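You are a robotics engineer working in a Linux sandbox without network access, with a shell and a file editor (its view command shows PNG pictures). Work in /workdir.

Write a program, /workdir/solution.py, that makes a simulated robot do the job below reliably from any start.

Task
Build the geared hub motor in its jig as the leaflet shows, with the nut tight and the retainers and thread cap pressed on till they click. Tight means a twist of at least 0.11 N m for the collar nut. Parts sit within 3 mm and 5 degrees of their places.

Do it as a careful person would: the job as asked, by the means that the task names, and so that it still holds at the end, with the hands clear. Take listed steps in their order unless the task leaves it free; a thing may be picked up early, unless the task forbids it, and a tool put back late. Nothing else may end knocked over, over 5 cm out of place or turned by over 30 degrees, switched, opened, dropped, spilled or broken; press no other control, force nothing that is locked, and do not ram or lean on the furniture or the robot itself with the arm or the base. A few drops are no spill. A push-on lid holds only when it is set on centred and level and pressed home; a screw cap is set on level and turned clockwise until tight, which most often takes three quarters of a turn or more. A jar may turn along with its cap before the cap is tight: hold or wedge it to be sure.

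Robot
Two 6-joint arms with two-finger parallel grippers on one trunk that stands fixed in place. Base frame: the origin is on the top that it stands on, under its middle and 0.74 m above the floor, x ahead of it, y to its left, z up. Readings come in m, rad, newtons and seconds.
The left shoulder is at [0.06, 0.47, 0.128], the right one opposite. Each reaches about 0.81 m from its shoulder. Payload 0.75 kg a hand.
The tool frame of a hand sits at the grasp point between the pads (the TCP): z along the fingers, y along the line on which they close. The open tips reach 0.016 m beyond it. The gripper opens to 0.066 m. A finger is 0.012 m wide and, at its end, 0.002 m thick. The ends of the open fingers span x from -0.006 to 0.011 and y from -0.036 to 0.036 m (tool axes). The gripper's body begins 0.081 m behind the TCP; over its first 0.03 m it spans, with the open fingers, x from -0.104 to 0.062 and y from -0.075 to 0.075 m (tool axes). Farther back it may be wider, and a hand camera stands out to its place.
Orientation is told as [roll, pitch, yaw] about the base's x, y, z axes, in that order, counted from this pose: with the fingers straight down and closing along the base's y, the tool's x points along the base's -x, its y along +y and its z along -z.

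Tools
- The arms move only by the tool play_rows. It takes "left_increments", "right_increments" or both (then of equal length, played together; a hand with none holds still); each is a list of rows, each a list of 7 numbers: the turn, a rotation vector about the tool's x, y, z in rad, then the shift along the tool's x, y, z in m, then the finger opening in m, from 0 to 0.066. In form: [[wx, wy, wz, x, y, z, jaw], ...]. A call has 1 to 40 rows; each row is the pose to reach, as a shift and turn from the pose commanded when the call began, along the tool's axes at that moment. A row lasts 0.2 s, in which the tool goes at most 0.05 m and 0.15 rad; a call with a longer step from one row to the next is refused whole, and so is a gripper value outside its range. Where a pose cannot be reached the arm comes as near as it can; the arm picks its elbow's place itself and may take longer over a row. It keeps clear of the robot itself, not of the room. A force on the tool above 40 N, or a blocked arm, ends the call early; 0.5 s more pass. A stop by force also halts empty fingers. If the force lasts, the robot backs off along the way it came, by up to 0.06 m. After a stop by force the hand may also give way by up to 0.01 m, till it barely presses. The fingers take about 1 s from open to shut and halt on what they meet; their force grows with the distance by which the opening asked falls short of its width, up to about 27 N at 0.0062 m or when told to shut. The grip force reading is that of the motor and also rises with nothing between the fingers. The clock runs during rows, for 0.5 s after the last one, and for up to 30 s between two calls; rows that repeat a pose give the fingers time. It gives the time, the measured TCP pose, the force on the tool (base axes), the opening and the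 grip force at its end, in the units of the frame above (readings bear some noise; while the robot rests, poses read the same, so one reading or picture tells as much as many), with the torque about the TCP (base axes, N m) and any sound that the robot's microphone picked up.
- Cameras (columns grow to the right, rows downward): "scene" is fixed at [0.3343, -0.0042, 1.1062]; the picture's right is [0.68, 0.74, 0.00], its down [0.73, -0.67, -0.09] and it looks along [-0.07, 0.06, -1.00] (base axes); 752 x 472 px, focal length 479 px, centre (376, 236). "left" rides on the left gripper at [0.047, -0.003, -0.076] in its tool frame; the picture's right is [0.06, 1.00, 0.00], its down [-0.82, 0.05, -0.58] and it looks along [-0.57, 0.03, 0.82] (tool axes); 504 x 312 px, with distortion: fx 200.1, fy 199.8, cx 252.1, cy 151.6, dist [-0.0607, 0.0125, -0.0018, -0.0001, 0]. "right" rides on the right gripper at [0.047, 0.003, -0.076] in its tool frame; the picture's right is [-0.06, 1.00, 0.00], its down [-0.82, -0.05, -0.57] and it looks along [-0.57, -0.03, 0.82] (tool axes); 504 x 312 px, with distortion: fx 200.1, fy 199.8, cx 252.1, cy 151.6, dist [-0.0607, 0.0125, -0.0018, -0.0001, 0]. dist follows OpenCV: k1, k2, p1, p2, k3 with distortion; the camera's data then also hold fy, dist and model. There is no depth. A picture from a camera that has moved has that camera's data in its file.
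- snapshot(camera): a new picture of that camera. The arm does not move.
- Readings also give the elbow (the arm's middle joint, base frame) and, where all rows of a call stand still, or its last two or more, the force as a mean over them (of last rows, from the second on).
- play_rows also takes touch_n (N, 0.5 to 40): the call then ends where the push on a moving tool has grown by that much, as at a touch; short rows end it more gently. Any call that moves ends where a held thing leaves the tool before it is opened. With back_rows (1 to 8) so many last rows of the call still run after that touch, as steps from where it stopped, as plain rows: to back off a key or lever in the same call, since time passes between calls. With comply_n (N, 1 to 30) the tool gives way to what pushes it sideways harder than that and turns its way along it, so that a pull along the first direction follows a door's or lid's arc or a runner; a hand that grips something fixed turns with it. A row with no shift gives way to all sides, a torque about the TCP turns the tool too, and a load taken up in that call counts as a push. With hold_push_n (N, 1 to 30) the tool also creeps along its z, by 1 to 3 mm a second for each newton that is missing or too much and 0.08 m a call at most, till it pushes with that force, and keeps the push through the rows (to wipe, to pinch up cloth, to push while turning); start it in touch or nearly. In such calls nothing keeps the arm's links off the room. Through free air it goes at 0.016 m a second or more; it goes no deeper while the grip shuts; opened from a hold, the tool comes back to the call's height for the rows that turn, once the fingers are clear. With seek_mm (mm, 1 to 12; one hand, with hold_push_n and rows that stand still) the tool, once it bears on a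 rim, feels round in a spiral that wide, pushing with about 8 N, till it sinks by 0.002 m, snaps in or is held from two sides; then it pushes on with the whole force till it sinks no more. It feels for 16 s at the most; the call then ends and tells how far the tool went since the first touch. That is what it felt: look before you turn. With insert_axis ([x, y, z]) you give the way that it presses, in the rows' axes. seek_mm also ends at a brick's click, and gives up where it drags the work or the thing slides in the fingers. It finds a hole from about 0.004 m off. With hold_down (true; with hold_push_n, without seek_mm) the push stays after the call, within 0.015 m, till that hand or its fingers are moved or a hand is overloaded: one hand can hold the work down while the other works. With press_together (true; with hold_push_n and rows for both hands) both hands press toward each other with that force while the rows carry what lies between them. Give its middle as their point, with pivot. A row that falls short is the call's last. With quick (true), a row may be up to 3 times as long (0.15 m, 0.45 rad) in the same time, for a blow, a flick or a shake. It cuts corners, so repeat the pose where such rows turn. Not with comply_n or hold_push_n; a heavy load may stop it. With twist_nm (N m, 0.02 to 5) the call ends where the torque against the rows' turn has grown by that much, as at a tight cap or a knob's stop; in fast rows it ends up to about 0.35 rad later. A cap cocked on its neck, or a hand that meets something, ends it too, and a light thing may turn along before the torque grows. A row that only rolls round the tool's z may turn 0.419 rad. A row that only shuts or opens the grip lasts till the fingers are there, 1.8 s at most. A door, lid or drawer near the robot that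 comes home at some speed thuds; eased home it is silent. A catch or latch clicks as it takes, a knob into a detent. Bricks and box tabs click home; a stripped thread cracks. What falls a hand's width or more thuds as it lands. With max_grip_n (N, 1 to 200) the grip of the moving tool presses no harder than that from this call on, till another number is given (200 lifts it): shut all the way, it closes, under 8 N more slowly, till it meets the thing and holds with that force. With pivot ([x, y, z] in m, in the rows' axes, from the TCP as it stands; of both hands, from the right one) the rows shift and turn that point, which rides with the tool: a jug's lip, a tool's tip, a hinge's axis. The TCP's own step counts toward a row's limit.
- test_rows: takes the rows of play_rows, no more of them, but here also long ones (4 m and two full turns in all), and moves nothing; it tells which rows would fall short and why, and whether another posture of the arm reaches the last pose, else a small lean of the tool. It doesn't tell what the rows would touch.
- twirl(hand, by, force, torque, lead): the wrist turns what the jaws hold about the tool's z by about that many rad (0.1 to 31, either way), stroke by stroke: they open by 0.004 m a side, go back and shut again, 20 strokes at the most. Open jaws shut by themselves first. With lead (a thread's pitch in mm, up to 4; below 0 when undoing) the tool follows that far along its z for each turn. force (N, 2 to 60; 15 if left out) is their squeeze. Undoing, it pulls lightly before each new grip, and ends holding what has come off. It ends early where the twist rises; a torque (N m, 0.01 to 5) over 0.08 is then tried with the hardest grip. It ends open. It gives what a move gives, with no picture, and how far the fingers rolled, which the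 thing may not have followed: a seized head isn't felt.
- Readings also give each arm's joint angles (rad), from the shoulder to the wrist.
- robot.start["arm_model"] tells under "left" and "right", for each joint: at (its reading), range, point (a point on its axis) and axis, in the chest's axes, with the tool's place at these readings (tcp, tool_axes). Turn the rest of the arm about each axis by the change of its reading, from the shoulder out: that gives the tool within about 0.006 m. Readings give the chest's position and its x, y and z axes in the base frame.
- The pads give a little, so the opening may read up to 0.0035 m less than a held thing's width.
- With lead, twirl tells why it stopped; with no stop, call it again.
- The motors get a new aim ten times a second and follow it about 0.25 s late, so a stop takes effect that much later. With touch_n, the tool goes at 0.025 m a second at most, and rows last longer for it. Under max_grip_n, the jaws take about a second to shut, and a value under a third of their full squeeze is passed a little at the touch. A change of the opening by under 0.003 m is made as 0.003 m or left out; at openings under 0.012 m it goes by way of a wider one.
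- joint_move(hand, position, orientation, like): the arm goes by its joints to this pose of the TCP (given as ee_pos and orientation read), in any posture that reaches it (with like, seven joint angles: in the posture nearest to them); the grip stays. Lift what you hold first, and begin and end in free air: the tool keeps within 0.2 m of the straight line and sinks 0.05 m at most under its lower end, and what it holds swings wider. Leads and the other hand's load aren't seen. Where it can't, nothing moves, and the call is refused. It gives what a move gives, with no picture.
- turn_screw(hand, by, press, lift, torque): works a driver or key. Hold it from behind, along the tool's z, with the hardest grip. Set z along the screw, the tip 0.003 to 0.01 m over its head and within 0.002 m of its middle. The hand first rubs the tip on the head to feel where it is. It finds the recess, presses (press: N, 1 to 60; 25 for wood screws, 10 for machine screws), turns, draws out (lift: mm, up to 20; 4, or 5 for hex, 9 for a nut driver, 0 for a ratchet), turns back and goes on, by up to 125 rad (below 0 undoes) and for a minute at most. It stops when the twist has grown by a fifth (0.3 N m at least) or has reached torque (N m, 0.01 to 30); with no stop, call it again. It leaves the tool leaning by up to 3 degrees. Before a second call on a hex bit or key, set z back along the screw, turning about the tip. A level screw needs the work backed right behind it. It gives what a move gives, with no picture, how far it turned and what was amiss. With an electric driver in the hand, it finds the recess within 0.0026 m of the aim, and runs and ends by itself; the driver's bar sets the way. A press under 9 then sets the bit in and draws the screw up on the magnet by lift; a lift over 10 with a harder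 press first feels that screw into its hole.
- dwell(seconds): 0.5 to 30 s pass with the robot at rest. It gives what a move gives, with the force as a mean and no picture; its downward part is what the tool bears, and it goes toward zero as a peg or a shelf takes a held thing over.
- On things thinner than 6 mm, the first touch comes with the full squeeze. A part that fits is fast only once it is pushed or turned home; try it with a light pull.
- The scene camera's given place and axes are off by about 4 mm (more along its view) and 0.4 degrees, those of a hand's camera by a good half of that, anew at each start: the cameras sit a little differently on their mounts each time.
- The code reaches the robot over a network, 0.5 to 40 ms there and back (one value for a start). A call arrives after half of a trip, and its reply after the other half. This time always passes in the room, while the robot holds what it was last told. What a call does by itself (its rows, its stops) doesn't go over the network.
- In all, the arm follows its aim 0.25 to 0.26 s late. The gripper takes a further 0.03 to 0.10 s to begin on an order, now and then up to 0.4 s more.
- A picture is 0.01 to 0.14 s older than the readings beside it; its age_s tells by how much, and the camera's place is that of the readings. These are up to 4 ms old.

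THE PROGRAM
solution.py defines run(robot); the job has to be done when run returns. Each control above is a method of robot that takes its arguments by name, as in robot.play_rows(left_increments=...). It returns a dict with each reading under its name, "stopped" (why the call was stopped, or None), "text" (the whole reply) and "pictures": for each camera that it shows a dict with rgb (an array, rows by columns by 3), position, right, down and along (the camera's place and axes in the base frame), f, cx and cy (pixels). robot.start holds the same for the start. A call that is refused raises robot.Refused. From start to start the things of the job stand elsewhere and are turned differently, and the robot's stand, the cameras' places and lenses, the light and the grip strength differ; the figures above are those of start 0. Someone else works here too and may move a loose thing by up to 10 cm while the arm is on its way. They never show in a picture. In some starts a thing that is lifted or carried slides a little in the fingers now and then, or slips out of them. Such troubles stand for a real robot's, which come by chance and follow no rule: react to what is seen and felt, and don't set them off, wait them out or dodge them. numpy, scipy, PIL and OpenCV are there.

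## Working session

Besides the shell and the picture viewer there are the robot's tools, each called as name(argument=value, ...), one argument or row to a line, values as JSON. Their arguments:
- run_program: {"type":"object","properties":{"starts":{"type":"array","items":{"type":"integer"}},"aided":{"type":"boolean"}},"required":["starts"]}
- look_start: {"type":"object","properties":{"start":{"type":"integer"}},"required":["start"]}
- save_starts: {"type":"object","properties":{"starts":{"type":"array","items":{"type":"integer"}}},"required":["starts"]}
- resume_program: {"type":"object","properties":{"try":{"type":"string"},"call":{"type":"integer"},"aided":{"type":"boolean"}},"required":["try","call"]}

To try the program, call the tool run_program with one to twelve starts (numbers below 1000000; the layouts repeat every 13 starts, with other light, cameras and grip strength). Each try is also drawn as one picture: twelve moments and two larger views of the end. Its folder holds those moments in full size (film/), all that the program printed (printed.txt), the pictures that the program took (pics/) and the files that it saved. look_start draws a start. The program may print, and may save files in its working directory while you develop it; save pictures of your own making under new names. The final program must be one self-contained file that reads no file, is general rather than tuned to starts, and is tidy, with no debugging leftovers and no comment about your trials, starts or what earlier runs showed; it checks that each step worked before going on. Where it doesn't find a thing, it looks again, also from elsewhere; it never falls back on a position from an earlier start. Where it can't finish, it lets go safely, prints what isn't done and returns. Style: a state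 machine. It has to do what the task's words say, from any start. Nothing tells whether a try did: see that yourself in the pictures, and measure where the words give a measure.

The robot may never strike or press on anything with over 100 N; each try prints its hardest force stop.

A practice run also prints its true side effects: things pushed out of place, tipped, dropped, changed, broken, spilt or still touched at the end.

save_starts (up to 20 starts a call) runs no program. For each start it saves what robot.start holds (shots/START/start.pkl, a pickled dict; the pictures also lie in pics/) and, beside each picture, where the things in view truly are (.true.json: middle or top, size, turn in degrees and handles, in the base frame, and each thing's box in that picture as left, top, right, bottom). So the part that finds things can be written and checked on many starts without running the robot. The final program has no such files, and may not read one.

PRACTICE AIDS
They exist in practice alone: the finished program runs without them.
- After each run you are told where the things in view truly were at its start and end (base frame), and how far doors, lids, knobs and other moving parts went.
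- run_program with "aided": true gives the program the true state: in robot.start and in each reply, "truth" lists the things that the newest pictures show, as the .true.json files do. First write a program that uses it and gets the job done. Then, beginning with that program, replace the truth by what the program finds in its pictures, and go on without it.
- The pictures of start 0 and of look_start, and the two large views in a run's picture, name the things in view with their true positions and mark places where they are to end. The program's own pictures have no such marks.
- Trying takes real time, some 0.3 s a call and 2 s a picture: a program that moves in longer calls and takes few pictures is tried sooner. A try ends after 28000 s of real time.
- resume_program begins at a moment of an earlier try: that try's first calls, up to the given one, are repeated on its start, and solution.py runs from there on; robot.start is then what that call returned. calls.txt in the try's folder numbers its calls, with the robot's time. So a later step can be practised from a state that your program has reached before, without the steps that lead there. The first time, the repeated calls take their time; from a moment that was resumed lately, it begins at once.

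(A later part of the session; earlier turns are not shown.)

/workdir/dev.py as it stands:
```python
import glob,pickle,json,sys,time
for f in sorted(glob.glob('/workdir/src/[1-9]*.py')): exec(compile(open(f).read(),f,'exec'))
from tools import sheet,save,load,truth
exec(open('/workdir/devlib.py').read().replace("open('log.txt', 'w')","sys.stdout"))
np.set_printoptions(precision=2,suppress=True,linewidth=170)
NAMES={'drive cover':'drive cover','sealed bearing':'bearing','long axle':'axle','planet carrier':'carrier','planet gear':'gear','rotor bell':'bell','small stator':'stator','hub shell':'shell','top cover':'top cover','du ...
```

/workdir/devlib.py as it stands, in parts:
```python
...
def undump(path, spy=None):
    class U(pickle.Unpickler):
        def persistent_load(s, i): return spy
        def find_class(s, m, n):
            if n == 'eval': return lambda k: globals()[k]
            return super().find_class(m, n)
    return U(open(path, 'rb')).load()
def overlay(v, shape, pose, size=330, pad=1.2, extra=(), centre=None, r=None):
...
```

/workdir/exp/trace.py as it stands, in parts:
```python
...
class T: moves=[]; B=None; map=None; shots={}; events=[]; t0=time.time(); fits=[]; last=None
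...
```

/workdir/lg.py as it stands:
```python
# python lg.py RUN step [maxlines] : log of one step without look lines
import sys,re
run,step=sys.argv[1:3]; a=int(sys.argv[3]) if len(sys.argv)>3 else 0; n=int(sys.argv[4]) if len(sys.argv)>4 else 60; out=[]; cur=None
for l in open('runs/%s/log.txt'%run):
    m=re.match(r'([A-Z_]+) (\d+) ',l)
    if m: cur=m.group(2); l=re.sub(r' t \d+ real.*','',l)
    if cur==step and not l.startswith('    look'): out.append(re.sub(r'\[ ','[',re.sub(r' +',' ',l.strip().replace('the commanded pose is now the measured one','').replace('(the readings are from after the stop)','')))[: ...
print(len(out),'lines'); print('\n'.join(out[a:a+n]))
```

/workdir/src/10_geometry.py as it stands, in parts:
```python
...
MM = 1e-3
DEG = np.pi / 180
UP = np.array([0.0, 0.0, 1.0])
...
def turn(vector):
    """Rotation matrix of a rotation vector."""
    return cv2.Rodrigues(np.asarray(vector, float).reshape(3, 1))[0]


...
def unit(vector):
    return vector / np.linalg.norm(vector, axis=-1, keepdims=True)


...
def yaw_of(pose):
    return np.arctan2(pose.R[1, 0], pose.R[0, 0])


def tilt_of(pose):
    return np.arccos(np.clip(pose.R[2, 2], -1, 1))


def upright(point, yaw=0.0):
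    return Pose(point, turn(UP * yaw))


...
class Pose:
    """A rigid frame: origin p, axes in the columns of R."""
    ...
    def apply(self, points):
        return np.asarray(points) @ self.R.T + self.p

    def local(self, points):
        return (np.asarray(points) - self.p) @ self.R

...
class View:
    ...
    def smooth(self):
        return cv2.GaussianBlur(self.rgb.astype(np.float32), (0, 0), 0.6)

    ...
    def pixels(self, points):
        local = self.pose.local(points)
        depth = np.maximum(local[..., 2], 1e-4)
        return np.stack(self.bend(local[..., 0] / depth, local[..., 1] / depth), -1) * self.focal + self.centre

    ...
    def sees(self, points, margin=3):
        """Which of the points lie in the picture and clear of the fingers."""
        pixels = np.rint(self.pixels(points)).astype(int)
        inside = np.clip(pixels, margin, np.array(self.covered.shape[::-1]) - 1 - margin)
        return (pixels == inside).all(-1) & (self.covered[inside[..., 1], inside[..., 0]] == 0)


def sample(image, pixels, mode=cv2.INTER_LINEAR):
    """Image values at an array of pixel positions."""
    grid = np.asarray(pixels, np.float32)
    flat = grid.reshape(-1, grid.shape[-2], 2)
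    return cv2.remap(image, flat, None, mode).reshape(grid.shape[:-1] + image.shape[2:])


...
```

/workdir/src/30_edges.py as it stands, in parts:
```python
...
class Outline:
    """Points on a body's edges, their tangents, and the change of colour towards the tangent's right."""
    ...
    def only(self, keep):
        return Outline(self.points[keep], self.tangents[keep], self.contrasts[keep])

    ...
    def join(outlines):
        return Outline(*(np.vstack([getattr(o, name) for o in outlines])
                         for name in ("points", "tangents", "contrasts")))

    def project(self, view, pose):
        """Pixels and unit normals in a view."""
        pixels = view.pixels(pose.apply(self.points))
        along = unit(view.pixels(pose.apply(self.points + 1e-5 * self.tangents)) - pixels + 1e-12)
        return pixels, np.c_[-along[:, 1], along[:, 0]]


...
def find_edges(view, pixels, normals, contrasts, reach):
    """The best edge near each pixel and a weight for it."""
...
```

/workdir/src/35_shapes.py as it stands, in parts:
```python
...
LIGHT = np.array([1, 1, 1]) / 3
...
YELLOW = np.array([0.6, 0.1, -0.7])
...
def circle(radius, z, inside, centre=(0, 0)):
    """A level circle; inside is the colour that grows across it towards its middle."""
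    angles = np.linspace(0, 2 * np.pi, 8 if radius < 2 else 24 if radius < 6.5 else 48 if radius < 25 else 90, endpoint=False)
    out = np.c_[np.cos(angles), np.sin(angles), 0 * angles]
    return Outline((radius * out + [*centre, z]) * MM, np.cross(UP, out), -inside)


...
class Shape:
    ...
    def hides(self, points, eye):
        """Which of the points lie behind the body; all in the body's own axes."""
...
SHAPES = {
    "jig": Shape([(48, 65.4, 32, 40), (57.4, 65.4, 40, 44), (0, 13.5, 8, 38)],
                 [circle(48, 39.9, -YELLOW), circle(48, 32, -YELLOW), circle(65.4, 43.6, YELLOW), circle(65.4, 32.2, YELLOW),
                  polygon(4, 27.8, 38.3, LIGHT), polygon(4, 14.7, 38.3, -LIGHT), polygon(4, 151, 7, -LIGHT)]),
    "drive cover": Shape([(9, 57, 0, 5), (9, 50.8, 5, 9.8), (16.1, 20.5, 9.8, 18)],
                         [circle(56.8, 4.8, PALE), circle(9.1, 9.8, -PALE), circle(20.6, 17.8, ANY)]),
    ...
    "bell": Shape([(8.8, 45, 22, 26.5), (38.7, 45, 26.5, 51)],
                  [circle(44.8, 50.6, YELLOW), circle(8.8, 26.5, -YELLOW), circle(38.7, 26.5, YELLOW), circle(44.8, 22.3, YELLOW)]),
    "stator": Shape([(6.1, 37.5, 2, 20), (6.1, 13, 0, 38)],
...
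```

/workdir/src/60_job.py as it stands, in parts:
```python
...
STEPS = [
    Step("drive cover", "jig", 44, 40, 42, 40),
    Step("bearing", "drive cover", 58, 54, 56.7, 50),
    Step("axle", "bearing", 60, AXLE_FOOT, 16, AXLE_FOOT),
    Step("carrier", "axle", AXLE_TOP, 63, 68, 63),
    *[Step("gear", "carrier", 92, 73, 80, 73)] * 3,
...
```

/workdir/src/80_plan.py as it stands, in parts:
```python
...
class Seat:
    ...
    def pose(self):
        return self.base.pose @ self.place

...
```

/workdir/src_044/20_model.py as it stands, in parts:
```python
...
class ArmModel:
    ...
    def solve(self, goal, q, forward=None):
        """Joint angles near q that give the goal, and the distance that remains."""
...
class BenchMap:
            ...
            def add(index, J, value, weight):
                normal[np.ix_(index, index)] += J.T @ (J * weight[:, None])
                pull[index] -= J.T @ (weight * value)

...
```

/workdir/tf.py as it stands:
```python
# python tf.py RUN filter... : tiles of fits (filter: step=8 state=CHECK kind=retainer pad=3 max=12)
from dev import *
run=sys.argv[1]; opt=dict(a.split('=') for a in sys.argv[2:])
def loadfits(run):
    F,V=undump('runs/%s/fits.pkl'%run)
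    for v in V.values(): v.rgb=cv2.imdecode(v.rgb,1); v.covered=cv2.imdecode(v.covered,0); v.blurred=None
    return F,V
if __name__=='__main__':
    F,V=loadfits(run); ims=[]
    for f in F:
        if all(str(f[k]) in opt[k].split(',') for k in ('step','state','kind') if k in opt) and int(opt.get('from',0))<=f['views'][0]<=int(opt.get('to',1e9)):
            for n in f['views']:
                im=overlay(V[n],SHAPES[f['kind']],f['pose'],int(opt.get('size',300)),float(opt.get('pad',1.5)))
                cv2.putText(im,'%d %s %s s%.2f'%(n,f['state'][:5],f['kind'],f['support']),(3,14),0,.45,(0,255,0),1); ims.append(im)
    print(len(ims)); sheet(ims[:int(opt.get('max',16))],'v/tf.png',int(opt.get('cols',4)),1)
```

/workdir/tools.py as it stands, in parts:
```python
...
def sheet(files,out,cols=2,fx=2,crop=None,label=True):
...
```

```bash
cd /workdir && python lg.py 047_start22 10 50 50 | cut -c1-130
```

```text
99 lines
490 part [-0.5 0.1 90.2] tilt 1.1 F [0. 0.3 -5.8] T -0.05 w 6.8
491 part [0.7 -0.4 89.6] tilt 0.4 F [3.4 2.4 -4.8] T 0.03 w 6.8
492 part [-0.2 0.1 90.9] tilt 0.8 F [0.4 1.9 -5. ] T -0.06 w 6.8
INSERT 10 bell call 492
493 part [0.4 -0.2 87.9] tilt 0.6 F [1.8 -0.3 5.1] T 0.06 w 6.8
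494 part [0.4 -0.4 87.6] tilt 0.4 F [0.9 -4. 8.9] T 0.13 w 6.8
495 part [0.3 -0.7 87.4] tilt 0.5 F [1.8 -2.3 8.2] T 0.10 w 6.8
496 part [0.5 -0.5 96.2] tilt 0.3 F [0.2 0.9 -6.4] T -0.01 w 6.8
ALIGN 10 bell call 496
fit bell s0.27 n145 at [176.3 -57.3 96.6] d [-0.6 0.6 0.6] [0.8 1.1 -0.4] tilt 1.5 ERR [-0.3 2. -0.9] tilt 5
fit bell s0.26 n140 at [177. -60.1 98.7] d [0.1 -2.2 2.7] [-2.3 0.9 1.1] tilt 2.4 ERR [0.3 0.6 1.2] tilt 5
498 part [1.2 -0.3 92.7] tilt 0.4 F [-2.9 -4.9 -4.5] T -0.03 w 6.8
499 part [1.3 -0.5 91.6] tilt 0.3 F [-0.1 -2.3 -3.8] T 0.13 w 6.8
500 part [1.3 -0.7 91.1] tilt 0.5 F [-0.4 -0.4 -4.5] T 0.02 w 6.8
501 part [1.3 -0.7 91.1] tilt 0.5 F [-0.3 -0.4 -3. ] T -0.02 w 6.8
INSERT 10 bell call 501
502 part [0.3 -0.2 88. ] tilt 0.2 F [0.8 0.8 -2.9] T -0.01 w 6.8
503 part [0. -0.1 85.8] tilt 0.3 F [0.6 2.5 -0.8] T 0.00 w 6.8
504 part [0.4 -0.4 82.1] tilt 0.4 F [1.7 2.4 2.6] T 0.03 w 6.8
505 part [0.2 -0.5 82.1] tilt 0.5 F [0.8 0. 5.1] T 0.03 w 6.8
506 part [0.3 -0.6 81. ] tilt 0.2 F [1. 0.5 -0.2] T 0.02 w 6.8
507 part [0.1 -0.6 80.3] tilt 0.1 F [0.3 -0.5 -0.1] T 0.05 w 6.8
508 part [0.4 -0.6 79.7] tilt 0.2 F [0.4 -1. 0.6] T 0.05 w 6.8
509 part [0.5 -0.6 79.5] tilt 0.2 F [0.2 0.4 1.7] T 0.01 w 6.8
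510 part [0.5 -0.6 79.4] tilt 0.2 F [-0.2 -0.2 1.5] T 0.01 w 6.8
511 part [0.2 -0.7 79.3] tilt 0.2 F [1.8 -0.7 10.7] T -0.01 w 6.8
512 part [-0. -0.8 79.2] tilt 0.3 F [2.6 1.5 14.5] T 0.01 w 6.8
513 part [0.3 -0.7 88.1] tilt 0.2 F [0. 1.5 -6.2] T -0.01 w 6.8
ALIGN 10 bell call 513
fit bell s0.28 n145 at [176.8 -58.2 88.3] d [-0.2 0. 0.1] [0.2 0.1 0.1] tilt 0.1 ERR [-0.3 1.6 -1.2] tilt 3
fit bell s0.28 n144 at [176.9 -58.6 88.6] d [-0. -0.4 0.4] [-0.4 0.1 0.1] tilt 0.6 ERR [-0.2 1.4 -0.9] tilt 3
515 part [0.3 -0.6 84.2] tilt 0.1 F [2.8 3.2 -1.3] T 0.11 w 6.8
516 part [0.2 -0.6 84.2] tilt 0.2 F [2.1 0.9 -0.6] T 0.04 w 6.8
517 part [-0.2 0.3 83. ] tilt 0.7 F [0.1 1. -3.8] T -0.02 w 6.8
518 part [-0.3 0.4 82.9] tilt 0.8 F [2.7 2.7 -4. ] T 0.00 w 6.8
INSERT 10 bell call 518
519 part [-0.2 0.2 81.1] tilt 0.1 F [2.8 -0.2 0.7] T -0.09 w 6.8
520 part [-0.1 0.2 81.1] tilt 0.2 F [2.7 0.8 1.6] T -0.06 w 6.8
521 part [-0.1 0.1 81.1] tilt 0.2 F [1.7 -0.6 2.6] T -0.12 w 6.8
522 part [-0.8 0.5 75. ] tilt 0.5 F [1.5 2.1 -1.2] T -0.08 w 6.8
523 part [-0.6 0.3 72.8] tilt 0.5 F [2.3 1. 8. ] T 0.00 w 6.8
RELEASE 10 bell call 523
524 tip [-6.3 -42.8 112.1] F [1.3 -0.9 1.8] T -0.02 w 6.8
525 tip [-7.1 -42.1 112.2] F [0.2 0.1 1. ] T 0.02 w 21.8
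526 tip [-7. -43.5 251.4] F [-3. -4.2 -2. ] T -0.02 w 21.8
CHECK 10 bell call 526
fit axle s0.74 n277 at [176.2 -58.7 12. ] d [-0.3 -0.1 0. ] [0.3 0. 0. ] tilt 0.3 ERR [-0.1 -0.3 -0. ] tilt 0
fit bell s0.78 n397 at [175.3 -58.9 73.7] d [-0.7 -0. 0.7] [-0.8 0.5 -0. ] tilt 0.7 ERR [0.4 0. 0.2] tilt 0
fit bell s0.79 n397 at [175.3 -59. 73.8] d [-0.1 -0.1 0.1] [-0.1 0.1 -0. ] tilt 0.8 ERR [0.3 -0. 0.3] tilt 0
```

```bash
cd /workdir && for s in 13 14 15 16 17 18 19 20 21 22; do echo == $s; python lg.py 047_start$s 10 0 200 | grep -E "^plan|SETBACK|^RELEASE|^CHECK|^SEARCH" | cut -c1-110 | head -4; done; python tf.py 047_start22 kind=bell step=10 pad=1.3 size=380 max=8 from=440
```

```text
== 13
plan left to axle m3.5 at [63. -151. 8.] lean 40 twist -33 -> -19
RELEASE 10 bell call 469
plan left to axle m3.5 at [64. -151. 8.] lean 40 twist -33 -> -19
RELEASE 10 bell call 503
== 14
plan left to axle m3.5 at [66. -148. 8.] lean 40 twist -34 -> -19
RELEASE 10 bell call 553
CHECK 10 bell call 556
== 15
plan left to axle m3.7 at [67. -201. 8.] lean 40 twist -4 -> 12
SETBACK the left arm was stopped: stopped in row 5 (left hand): the force on the tool passed its limit at 40 N
SETBACK the left arm was stopped: stopped in row 5 (left hand): the force on the tool passed its limit at 40 N
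SETBACK the left arm was stopped: stopped in row 4 (left hand): the held thing left the tool; 
== 16
plan left to axle m3.6 at [70. -152. 8.] lean 40 twist -5 -> -6
SETBACK the left arm was stopped: stopped in row 6 (left hand): the held thing left the tool; 
SEARCH 10 bell call 469
plan left to axle m3.6 at [70. -152. 8.] lean 40 twist -5 -> -6
== 17
plan left to axle m3.7 at [105. -199. 8.] lean 40 twist -0 -> 17
SETBACK the left arm was stopped: stopped in row 5 (left hand): the force on the tool passed its limit at 40 N
SEARCH 10 bell call 497
plan left to axle m3.7 at [105. -200. 8.] lean 40 twist -0 -> 17
== 18
plan left to axle m3.5 at [68. -149. 8.] lean 40 twist -34 -> 10
SEARCH 10 bell call 458
plan left to axle m3.5 at [68. -149. 8.] lean 40 twist -34 -> 10
SEARCH 10 bell call 468
== 19
plan left to axle m3.6 at [65. -199. 8.] lean 40 twist -4 -> 12
SETBACK the left arm was stopped: stopped in row 5 (left hand): the force on the tool passed its limit at 40 N
SETBACK the left arm was stopped: stopped in row 2 (left hand): the held thing left the tool; 
SEARCH 10 bell call 478
== 20
plan left to axle m3.5 at [59. -149. 8.] lean 40 twist -33 -> 10
SETBACK the left arm was stopped: stopped in row 6 (left hand): the force on the tool passed its limit at 40 N
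SETBACK the left arm was stopped: stopped in row 2 (left hand): the held thing left the tool; 
SEARCH 10 bell call 501
== 21
== 22
plan right to axle m3.5 at [70. -248. 8.] lean -40 twist -33 -> -73
RELEASE 10 bell call 523
CHECK 10 bell call 526
16
```

View /workdir/v/tf.png

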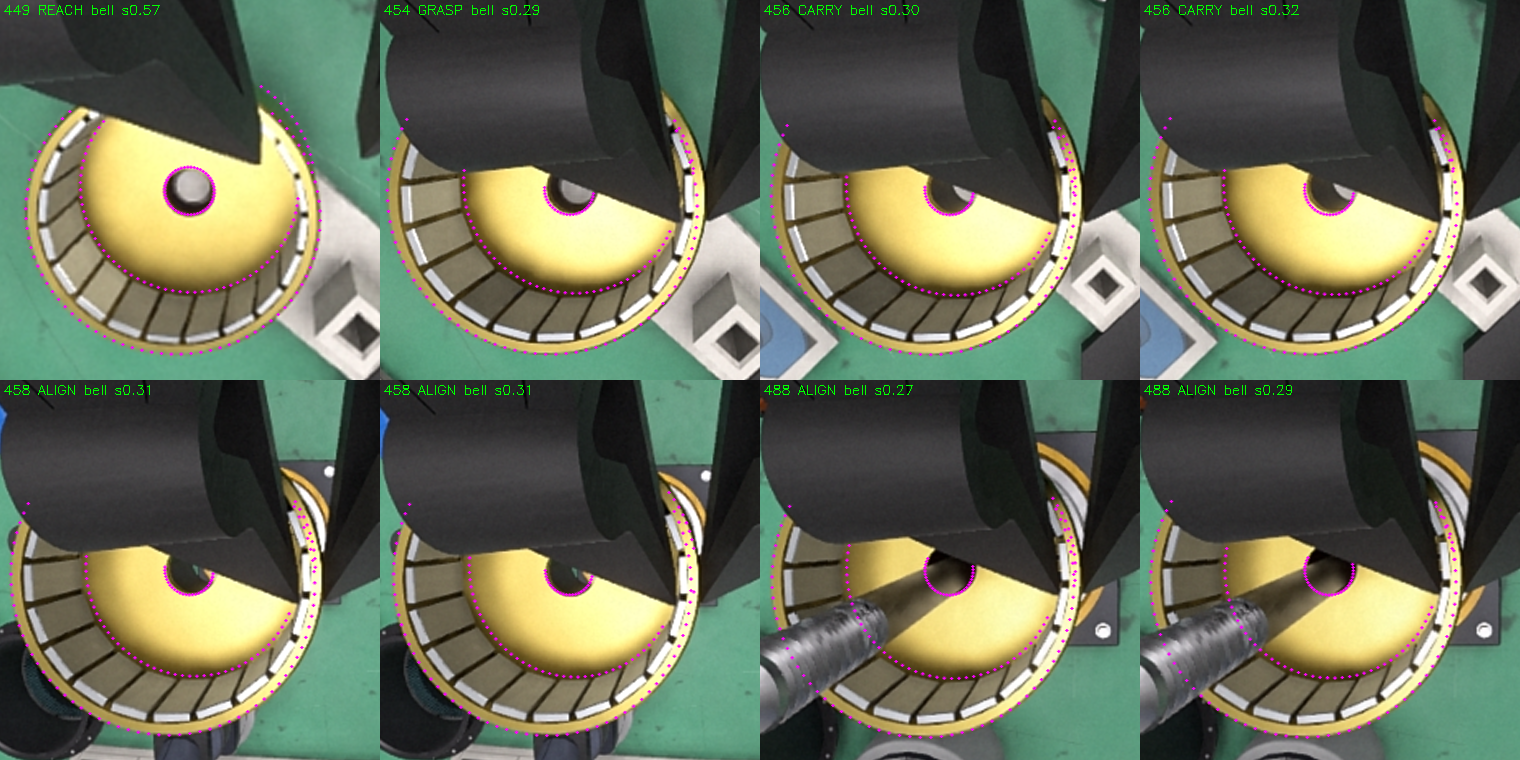

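```bash
cd /workdir && cat > t38.py <<'E'
import sys; sys.argv=['x','']
from tf import *
import collections
C=collections.Counter(); ex={}
for r in sorted(glob.glob('runs/047_start*')):
    F,V=undump(r+'/fits.pkl')
    for f in F:
        if f['step']>=10 and f['tries']<1000: C[f['kind'],f['state']]+=1; ex.setdefault((f['kind'],f['state']),f['truth'])
print(dict(C))
for k in [('bell','REACH'),('bell','CHECK'),('stator','CHECK'),('stator','REACH')]: print(k,ex.get(k))
E
python t38.py; python lg.py 047_start14 11 0 300 | grep -E "^[A-Z]" | cut -c1-30 | tr '\n' ';' | cut -c1-600; echo; for s in 12 13 14 15; do python lg.py 047_start22 $s 0 300 | grep -E "^[A-Z]|plan|^fit" | cut -c1-125 | head -14; done
```

```text
{('bell', 'REACH'): 37, ('bell', 'GRASP'): 34, ('bell', 'CARRY'): 49, ('bell', 'ALIGN'): 20, ('axle', 'CHECK'): 49, ('bell', 'CHECK'): 7, ('stator', 'REACH'): 12, ('stator', 'SEARCH'): 1, ('stator', 'GRASP'): 11, ('stator', 'CARRY'): 20, ('stator', 'ALIGN'): 11, ('stator', 'CHECK'): 37, ('bell', 'SEARCH'): 96, ('shell', 'REACH'): 1, ('shell', 'GRASP'): 1, ('shell', 'CARRY'): 4, ('shell', 'ALIGN'): 1, ('shell', 'CHECK'): 1, ('top cover', 'REACH'): 1, ('top cover', 'GRASP'): 1, ('top cover', 'CARRY'): 1, ('top cover', 'ALIGN'): 1, ('top cover', 'CHECK'): 1, ('bearing', 'REACH'): 1, ('bearing', 'GRASP'): 1, ('bearing', 'CARRY'): 1, ('bearing', 'ALIGN'): 1, ('bearing', 'CHECK'): 2, ('seal', 'REACH'): 2, ('seal', 'GRASP'): 2, ('seal', 'CARRY'): 28, ('seal', 'ALIGN'): 1, ('seal', 'CHECK'): 1}
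('bell', 'REACH') {'name': 'rotor bell', 'centre': array([ 0.06, -0.15,  0.03]), 'size': [0.09, 0.09, 0.051], 'yaw': 90.0, 'tilt': 0, 'foot_top_z': [0.008, 0.059]}
('bell', 'CHECK') {'name': 'rotor bell', 'centre': array([0.17, 0.04, 0.1 ]), 'size': [0.09, 0.09, 0.051], 'yaw': 115.0, 'tilt': 0, 'foot_top_z': [0.073, 0.124]}
('stator', 'CHECK') {'name': 'small stator', 'centre': array([0.17, 0.04, 0.12]), 'size': [0.075, 0.075, 0.038], 'yaw': 72.0, 'tilt': 0, 'foot_top_z': [0.101, 0.139]}
('stator', 'REACH') {'name': 'small stator', 'centre': array([0.33, 0.12, 0.02]), 'size': [0.075, 0.075, 0.038], 'yaw': 87.0, 'tilt': 0, 'foot_top_z': [0.0, 0.038]}
CHOOSE 11 stator call 560;REACH 11 stator call 560;GRASP 11 stator call 563;CARRY 11 stator call 568;ALIGN 11 stator call 570;INSERT 11 stator call 572;RELEASE 11 stator call 588;CHECK 11 stator call 591;PRESS 11 stator call 595;CHECK 11 stator call 604;PRESS 11 stator call 608;CHECK 11 stator call 617;PRESS 11 stator call 621;CHECK 11 stator call 633;PRESS 11 stator call 637;CHECK 11 stator call 650;PRESS 11 stator call 654;CHECK 11 stator call 663;

CHOOSE 12 shell call 654
plan right to axle m4.3 at [40. 142. 0.] lean -0 twist -34 -> -8
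REACH 12 shell call 654
fit shell s0.46 n274 at [40.1 141.3 0. ] d [-0.2 -0.3 0. ] [0. 0. 0.8] tilt 0.0 ERR [0.1 -0.7 -0.5] tilt 0
GRASP 12 shell call 657
fit shell s0.43 n194 at [40.3 141.6 0. ] d [0.2 0.3 0. ] [0. 0. -1.4] tilt 0.0 ERR [0.3 -0.4 -0.5] tilt 0
CARRY 12 shell call 668
fit shell s0.40 n191 at [44.1 137.9 22.6] d [4.5 0.4 -3.3] [-0.4 -3.1 -1.1] tilt 3.5 ERR [0.7 1.3 -2. ] tilt 3
fit shell s0.44 n196 at [41.8 138.5 21.2] d [2.3 0.9 -4.8] [-0.5 -2.1 0.8] tilt 2.7 ERR [-0.7 2. -3.4] tilt 3
SETBACK the right arm was stopped: stopped in row 7 (right hand): the arm was blocked; 
RECOVER 12 shell call 670
CARRY 12 shell call 671
fit shell s0.41 n197 at [100.7 81.3 32.7] d [2.3 2.6 -0.1] [1.5 -1.2 -0.8] tilt 8.7 ERR [0.1 0.5 -0.3] tilt 9
fit shell s0.42 n200 at [100.6 81.2 32.5] d [2.2 2.6 -0.3] [1.4 -0.9 -0. ] tilt 8.8 ERR [0.1 0.5 -0.5] tilt 9
CHOOSE 13 top cover call 712
plan left to axle m4.0 at [311. 207. 0.] lean 20 twist 1 -> 2
REACH 13 top cover call 712
fit top cover s0.56 n143 at [310.6 207.4 0. ] d [-0.2 0.1 0. ] [0. 0. 0.] tilt 0.0 ERR [-0.8 0.7 0. ] tilt 0
GRASP 13 top cover call 716
fit top cover s0.46 n112 at [310.1 206.9 0. ] d [-0.5 -0.5 0. ] [0. 0. 0.] tilt 0.0 ERR [-0.3 0.2 0. ] tilt 0
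CARRY 13 top cover call 723
fit top cover s0.47 n114 at [309.1 208.2 39.3] d [0.3 -0.2 0.3] [0.2 -0.1 0. ] tilt 0.5 ERR [-0.3 0.4 0.3] tilt 0
fit top cover s0.46 n113 at [309.1 208.2 39.4] d [0.3 -0.2 0.3] [0.2 -0.1 0.1] tilt 0.5 ERR [-0.3 0.4 0.4] tilt 0
ALIGN 13 top cover call 725
fit top cover s0.48 n113 at [177.7 -54.1 214.6] d [0.1 0. -0. ] [0. -0.1 0.1] tilt 0.6 ERR [0.5 -0.4 0.6] tilt 1
fit top cover s0.49 n113 at [177.7 -54.1 214.6] d [0.1 0. -0. ] [0. -0.1 0.1] tilt 0.6 ERR [0.5 -0.4 0.6] tilt 1
INSERT 13 top cover call 729
RELEASE 13 top cover call 737
CHOOSE 14 bearing call 744
plan right to axle m4.4 at [191. -221. 0.] lean -0 twist -17 -> 0
REACH 14 bearing call 744
fit bearing s0.94 n144 at [191.1 -220.9 0. ] d [0. -0. 0.] [0. 0. 0.] tilt 0.0 ERR [-0.2 -0.1 0. ] tilt 0
GRASP 14 bearing call 748
fit bearing s0.83 n127 at [191.2 -221.1 0. ] d [0. -0.1 0. ] [0. 0. 0.] tilt 0.0 ERR [-0.2 -0.3 0. ] tilt 0
CARRY 14 bearing call 756
fit bearing s0.87 n127 at [192.1 -219.3 44.7] d [-0. -0.1 -0. ] [-0.6 0.2 0. ] tilt 0.7 ERR [-0.3 -0.6 -0.3] tilt 1
fit bearing s0.87 n127 at [192. -219.4 44.7] d [-0.1 -0.2 0. ] [-0.7 0.4 0. ] tilt 0.6 ERR [-0.3 -0.6 -0.3] tilt 1
ALIGN 14 bearing call 758
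fit bearing s0.78 n127 at [175.4 -63.9 214.3] d [-0. -0.1 -0.1] [-0.4 0.2 -0. ] tilt 0.8 ERR [-0.7 -0.1 0.3] tilt 0
fit bearing s0.78 n127 at [175.4 -63.8 214.1] d [0. 0. -0.2] [-0.2 0.2 -0. ] tilt 0.7 ERR [-0.7 -0.1 0.1] tilt 0
INSERT 14 bearing call 763
RELEASE 14 bearing call 774
CHOOSE 15 seal call 816
plan left to axle m3.3 at [170. 215. 0.] lean -10 twist 7 -> -163
REACH 15 seal call 816
fit seal s0.72 n81 at [169.8 214.9 0. ] d [-0.1 -0.1 0. ] [0. 0. 0.] tilt 0.0 ERR [0.4 -0.4 -0.5] tilt 0
GRASP 15 seal call 820
fit seal s0.55 n73 at [169.9 215.1 0. ] d [0.1 0.2 0. ] [0. 0. 0.] tilt 0.0 ERR [-0.5 -0.3 -0.5] tilt 0
CARRY 15 seal call 825
fit seal s0.71 n72 at [171.6 213.9 39.8] d [0.2 -0.3 -0.8] [-0.9 -0.6 -0. ] tilt 1.3 ERR [0.2 -0.4 -0.7] tilt 0
fit seal s0.75 n72 at [171.7 213.7 39. ] d [0.4 -0.6 -1.6] [-1.2 -0.8 -0. ] tilt 1.6 ERR [0.3 -0.6 -1.5] tilt 0
ALIGN 15 seal call 828
fit seal s0.49 n69 at [174.8 -56. 211.1] d [-0. 0. -0.2] [2. 1.2 0. ] tilt 2.4 ERR [-0.2 -0.4 -0.4] tilt 1
fit seal s0.45 n67 at [174.7 -55.8 210.8] d [-0.1 0.1 -0.5] [3. 1.8 0. ] tilt 3.6 ERR [-0.2 -0.4 -0.7] tilt 1
INSERT 15 seal call 832
RELEASE 15 seal call 841
```

```bash
cd /workdir && cat > rf.py <<'E'
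# python rf.py kind RUNGLOB[,RUNGLOB] [show=STATE,STATE] [n=12] [fix=1]: bundle-adjust a shape's centred circles with the true poses as priors
import sys; args=sys.argv[1:]; sys.argv=['x','']
from tf import *
opt=dict(a.split('=') for a in args[2:]); kind=args[0].replace('_',' '); sh=SHAPES[kind]; G=[]
for r in sorted(x for g in args[1].split(',') for x in glob.glob('runs/'+g)):
    F,V=undump(r+'/fits.pkl'); seen=set(); per={}
    for f in F:
        t=f['truth']
        if f['kind']!=kind or t is None or f['tries']>1000 or f['state']=='SEARCH' or f['views'][0] in seen: continue
        if STEPS[f['step']].kind!=kind or np.linalg.norm(t['centre']-f['pose'].apply(UP*sh.height/2))>.008: continue
        seen.add(f['views'][0]); st={'GRASP':'HELD','CARRY':'HELD','ALIGN':'HELD'}.get(f['state'],f['state']); per[st]=per.get(st,0)+1
        if per[st]>int(opt.get('per',3)): continue
        vs=[V[n] for n in f['views']]
        for v in vs:
            if v.rgb.ndim<3: v.rgb=cv2.imdecode(v.rgb,1); v.covered=cv2.imdecode(v.covered,0)
        R=f['pose'].R if t['tilt'] else upright(UP,yaw_of(f['pose'])).R
        G.append(dict(views=vs,pose=Pose(t['centre']-R[:,2]*t['size'][2]/2,R),st=st,tilt=t['tilt'],fit=f['pose'],run=r[-2:],half=t['size'][2]/2,sig=[.6,.6,.15]+[.2+.7*min(t['tilt'],4)]*2))
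E=Outline.join([sh.edges,*sh.rims]); isrim=np.arange(len(E.points))>=len(sh.edges.points); key=np.round(np.c_[np.hypot(*E.points[:,:2].T),E.points[:,2]]*1e3,2); u,inv,cnt=np.unique(key,axis=0,return_inverse=True,return_counts=True); inv=inv.ravel()
circ=[i for i in range(len(u)) if cnt[i]>=24]; n=2*len(circ); x=np.zeros(n+5*len(G)); sig=np.r_[[1e-3 if 'fix' in opt else 1.5]*n,np.ravel([g['sig'] for g in G])]
def posed(g,d):
    c=g['pose'].apply(UP*g['half']); R=turn(np.r_[d[3:],0]*DEG)@g['pose'].R; return Pose(c+d[:3]*MM-R[:,2]*g['half'],R)
for reach in (5,4,3,2,1.5,1.5):
    A=[];b=[];w=[];tag=[];col=[]
    for gi,g in enumerate(G):
        d0=x[n+5*gi:n+5*gi+5]; P=posed(g,d0); g['adj']=P
        for v in g['views']:
            eye=P.local(v.pose.p)
            for ci,c in enumerate(circ):
                o=E.only(inv==c); o=o.only(~(isrim[inv==c]&(((eye-o.points)*o.points)[:,:2].sum(1)>0))&v.sees(P.apply(o.points))&~sh.hides(o.points,eye))
                if g['st']=='CHECK' and kind=='stator': o=o.only(~SHAPES['bell'].hides(o.points+UP*.0275,eye+UP*.0275))
                if not len(o.points): continue
                out=unit(o.points*[1,1,0]); o=Outline(o.points+(out*x[2*ci]+UP*x[2*ci+1])*MM,o.tangents,o.contrasts); px,nm=o.project(v,P); fd,wt=find_edges(v,px,nm,o.contrasts,reach)
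                J=np.zeros((len(px),len(x))); W=P.apply(o.points); d=lambda W2:((v.pixels(W2)-px)*nm).sum(1)*100
                J[:,2*ci]=d(W+out@P.R.T*1e-5); J[:,2*ci+1]=d(W+P.R[:,2]*1e-5)
                for k in range(5): J[:,n+5*gi+k]=d(posed(g,d0+.01*np.eye(5)[k]).apply(o.points))
                near=((eye-o.points)*o.points)[:,:2].sum(1)>0
                A.append(J); b.append(((fd-px)*nm).sum(1)); w.append(wt); tag+=[(ci,int(k),('REACH','HELD','CHECK').index(g['st'])) for k in near]
                col.append((sample(v.smooth(),(px-nm)[None])-sample(v.smooth(),(px+nm)[None]))[0])
    A=np.vstack(A); b=np.concatenate(b); w=np.concatenate(w); s=np.zeros(len(x)); tag=np.array(tag); col=np.vstack(col)
    for sc in np.geomspace(reach,.3*reach,4):
        t=w/(1+((b-A@s)/sc)**2)**2/.5; s=np.linalg.solve(A.T@(A*t[:,None])+np.diag(sig**-2.),A.T@(t*b)-x/sig**2)
    x+=s; res=b-A@s
print(kind,len(G),'groups; held tilts true/adj',[(g['tilt'],round(tilt_of(g['adj'])/DEG)) for g in G if g['st']=='HELD'][:14])
for ci,c in enumerate(circ):
    txt=''
    for k,name in enumerate(('far','near')):
        m=(tag[:,0]==ci)&(tag[:,1]==k)
        if m.sum()>9: txt+=' | %s n%d in %s inward %s'%(name,m.sum(),'/'.join('%.2f'%np.mean((w*(abs(res)<.6))[m&(tag[:,2]==j)]) if (m&(tag[:,2]==j)).any() else '-' for j in range(3)),np.median(col[m],0).astype(int))
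    print('  ',u[c],'->',np.round(u[c]+x[2*ci:2*ci+2],1),txt)
if 'show' in opt:
    ims=[]
    for st in opt['show'].split(','):
        vs=[(g,v) for g in G if g['st']==st for v in g['views']]; k=int(opt.get('n',4))
        for g,v in [vs[i] for i in np.unique(np.linspace(0,len(vs)-1,k).astype(int))]:
            im=overlay(v,sh,g['adj'],int(opt.get('size',380)),float(opt.get('pad',1.15))); cv2.putText(im,'%s %d %s t%d'%(g['run'],v.n,st,g['tilt']),(3,14),0,.45,(0,255,0),1); ims.append(im)
    sheet(ims,'v/tf.png',4,1)
E
python - <<'E'
import re
s=open('/workdir/src/35_shapes.py').read()
s=s.replace("""[circle(44.8, 50.6, YELLOW), circle(8.8, 26.5, -YELLOW), circle(38.7, 26.5, YELLOW), circle(44.8, 22.3, YELLOW)]),""",
"""[circle(44.8, 50.8, YELLOW), circle(41.8, 50.8, -YELLOW), circle(38.8, 50, -LIGHT), circle(8.8, 26.5, -YELLOW),
                   circle(38.7, 26.5, YELLOW), circle(44.8, 22.3, YELLOW)]),""")
open('/workdir/src/35_shapes.py','w').write(s)
E
python rf.py bell '047_*' show=REACH,HELD,CHECK
```

```text
bell 56 groups; held tilts true/adj [(5, 1), (6, 6), (6, 6), (4, 1), (5, 2), (2, 2), (4, 2), (5, 5), (5, 5), (4, 2), (5, 4), (5, 2), (4, 0), (6, 2)]
   [ 8.8 26.5] -> [ 8.1 25.5]  | far n1322 in 0.33/0.27/0.17 inward [-41 -34 -13] | near n970 in 0.91/0.53/0.97 inward [-52 -45  -6]
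   [38.7 26.5] -> [38.7 27.5]  | far n2449 in 0.34/0.10/0.47 inward [  4   0 -11]
   [38.8 50. ] -> [38.8 48.9]  | far n2476 in 0.96/0.63/0.86 inward [-52 -54 -58] | near n175 in 0.86/0.33/0.78 inward [-35 -44 -67]
   [41.8 50.8] -> [41.1 50. ]  | far n2619 in 0.67/0.53/0.83 inward [ 8 13 38] | near n1901 in 0.87/0.25/0.97 inward [ 4 11 37]
   [44.8 22.3] -> [44.8 24.4]  | far n10 in 0.11/0.06/- inward [-23 -26 -35] | near n1295 in 0.25/0.10/0.68 inward [-11 -15 -25]
   [44.8 50.8] -> [45.  49.6]  | far n2658 in 0.53/0.43/0.79 inward [ 15  -7 -17] | near n1756 in 0.70/0.27/0.12 inward [26 13  8]
```

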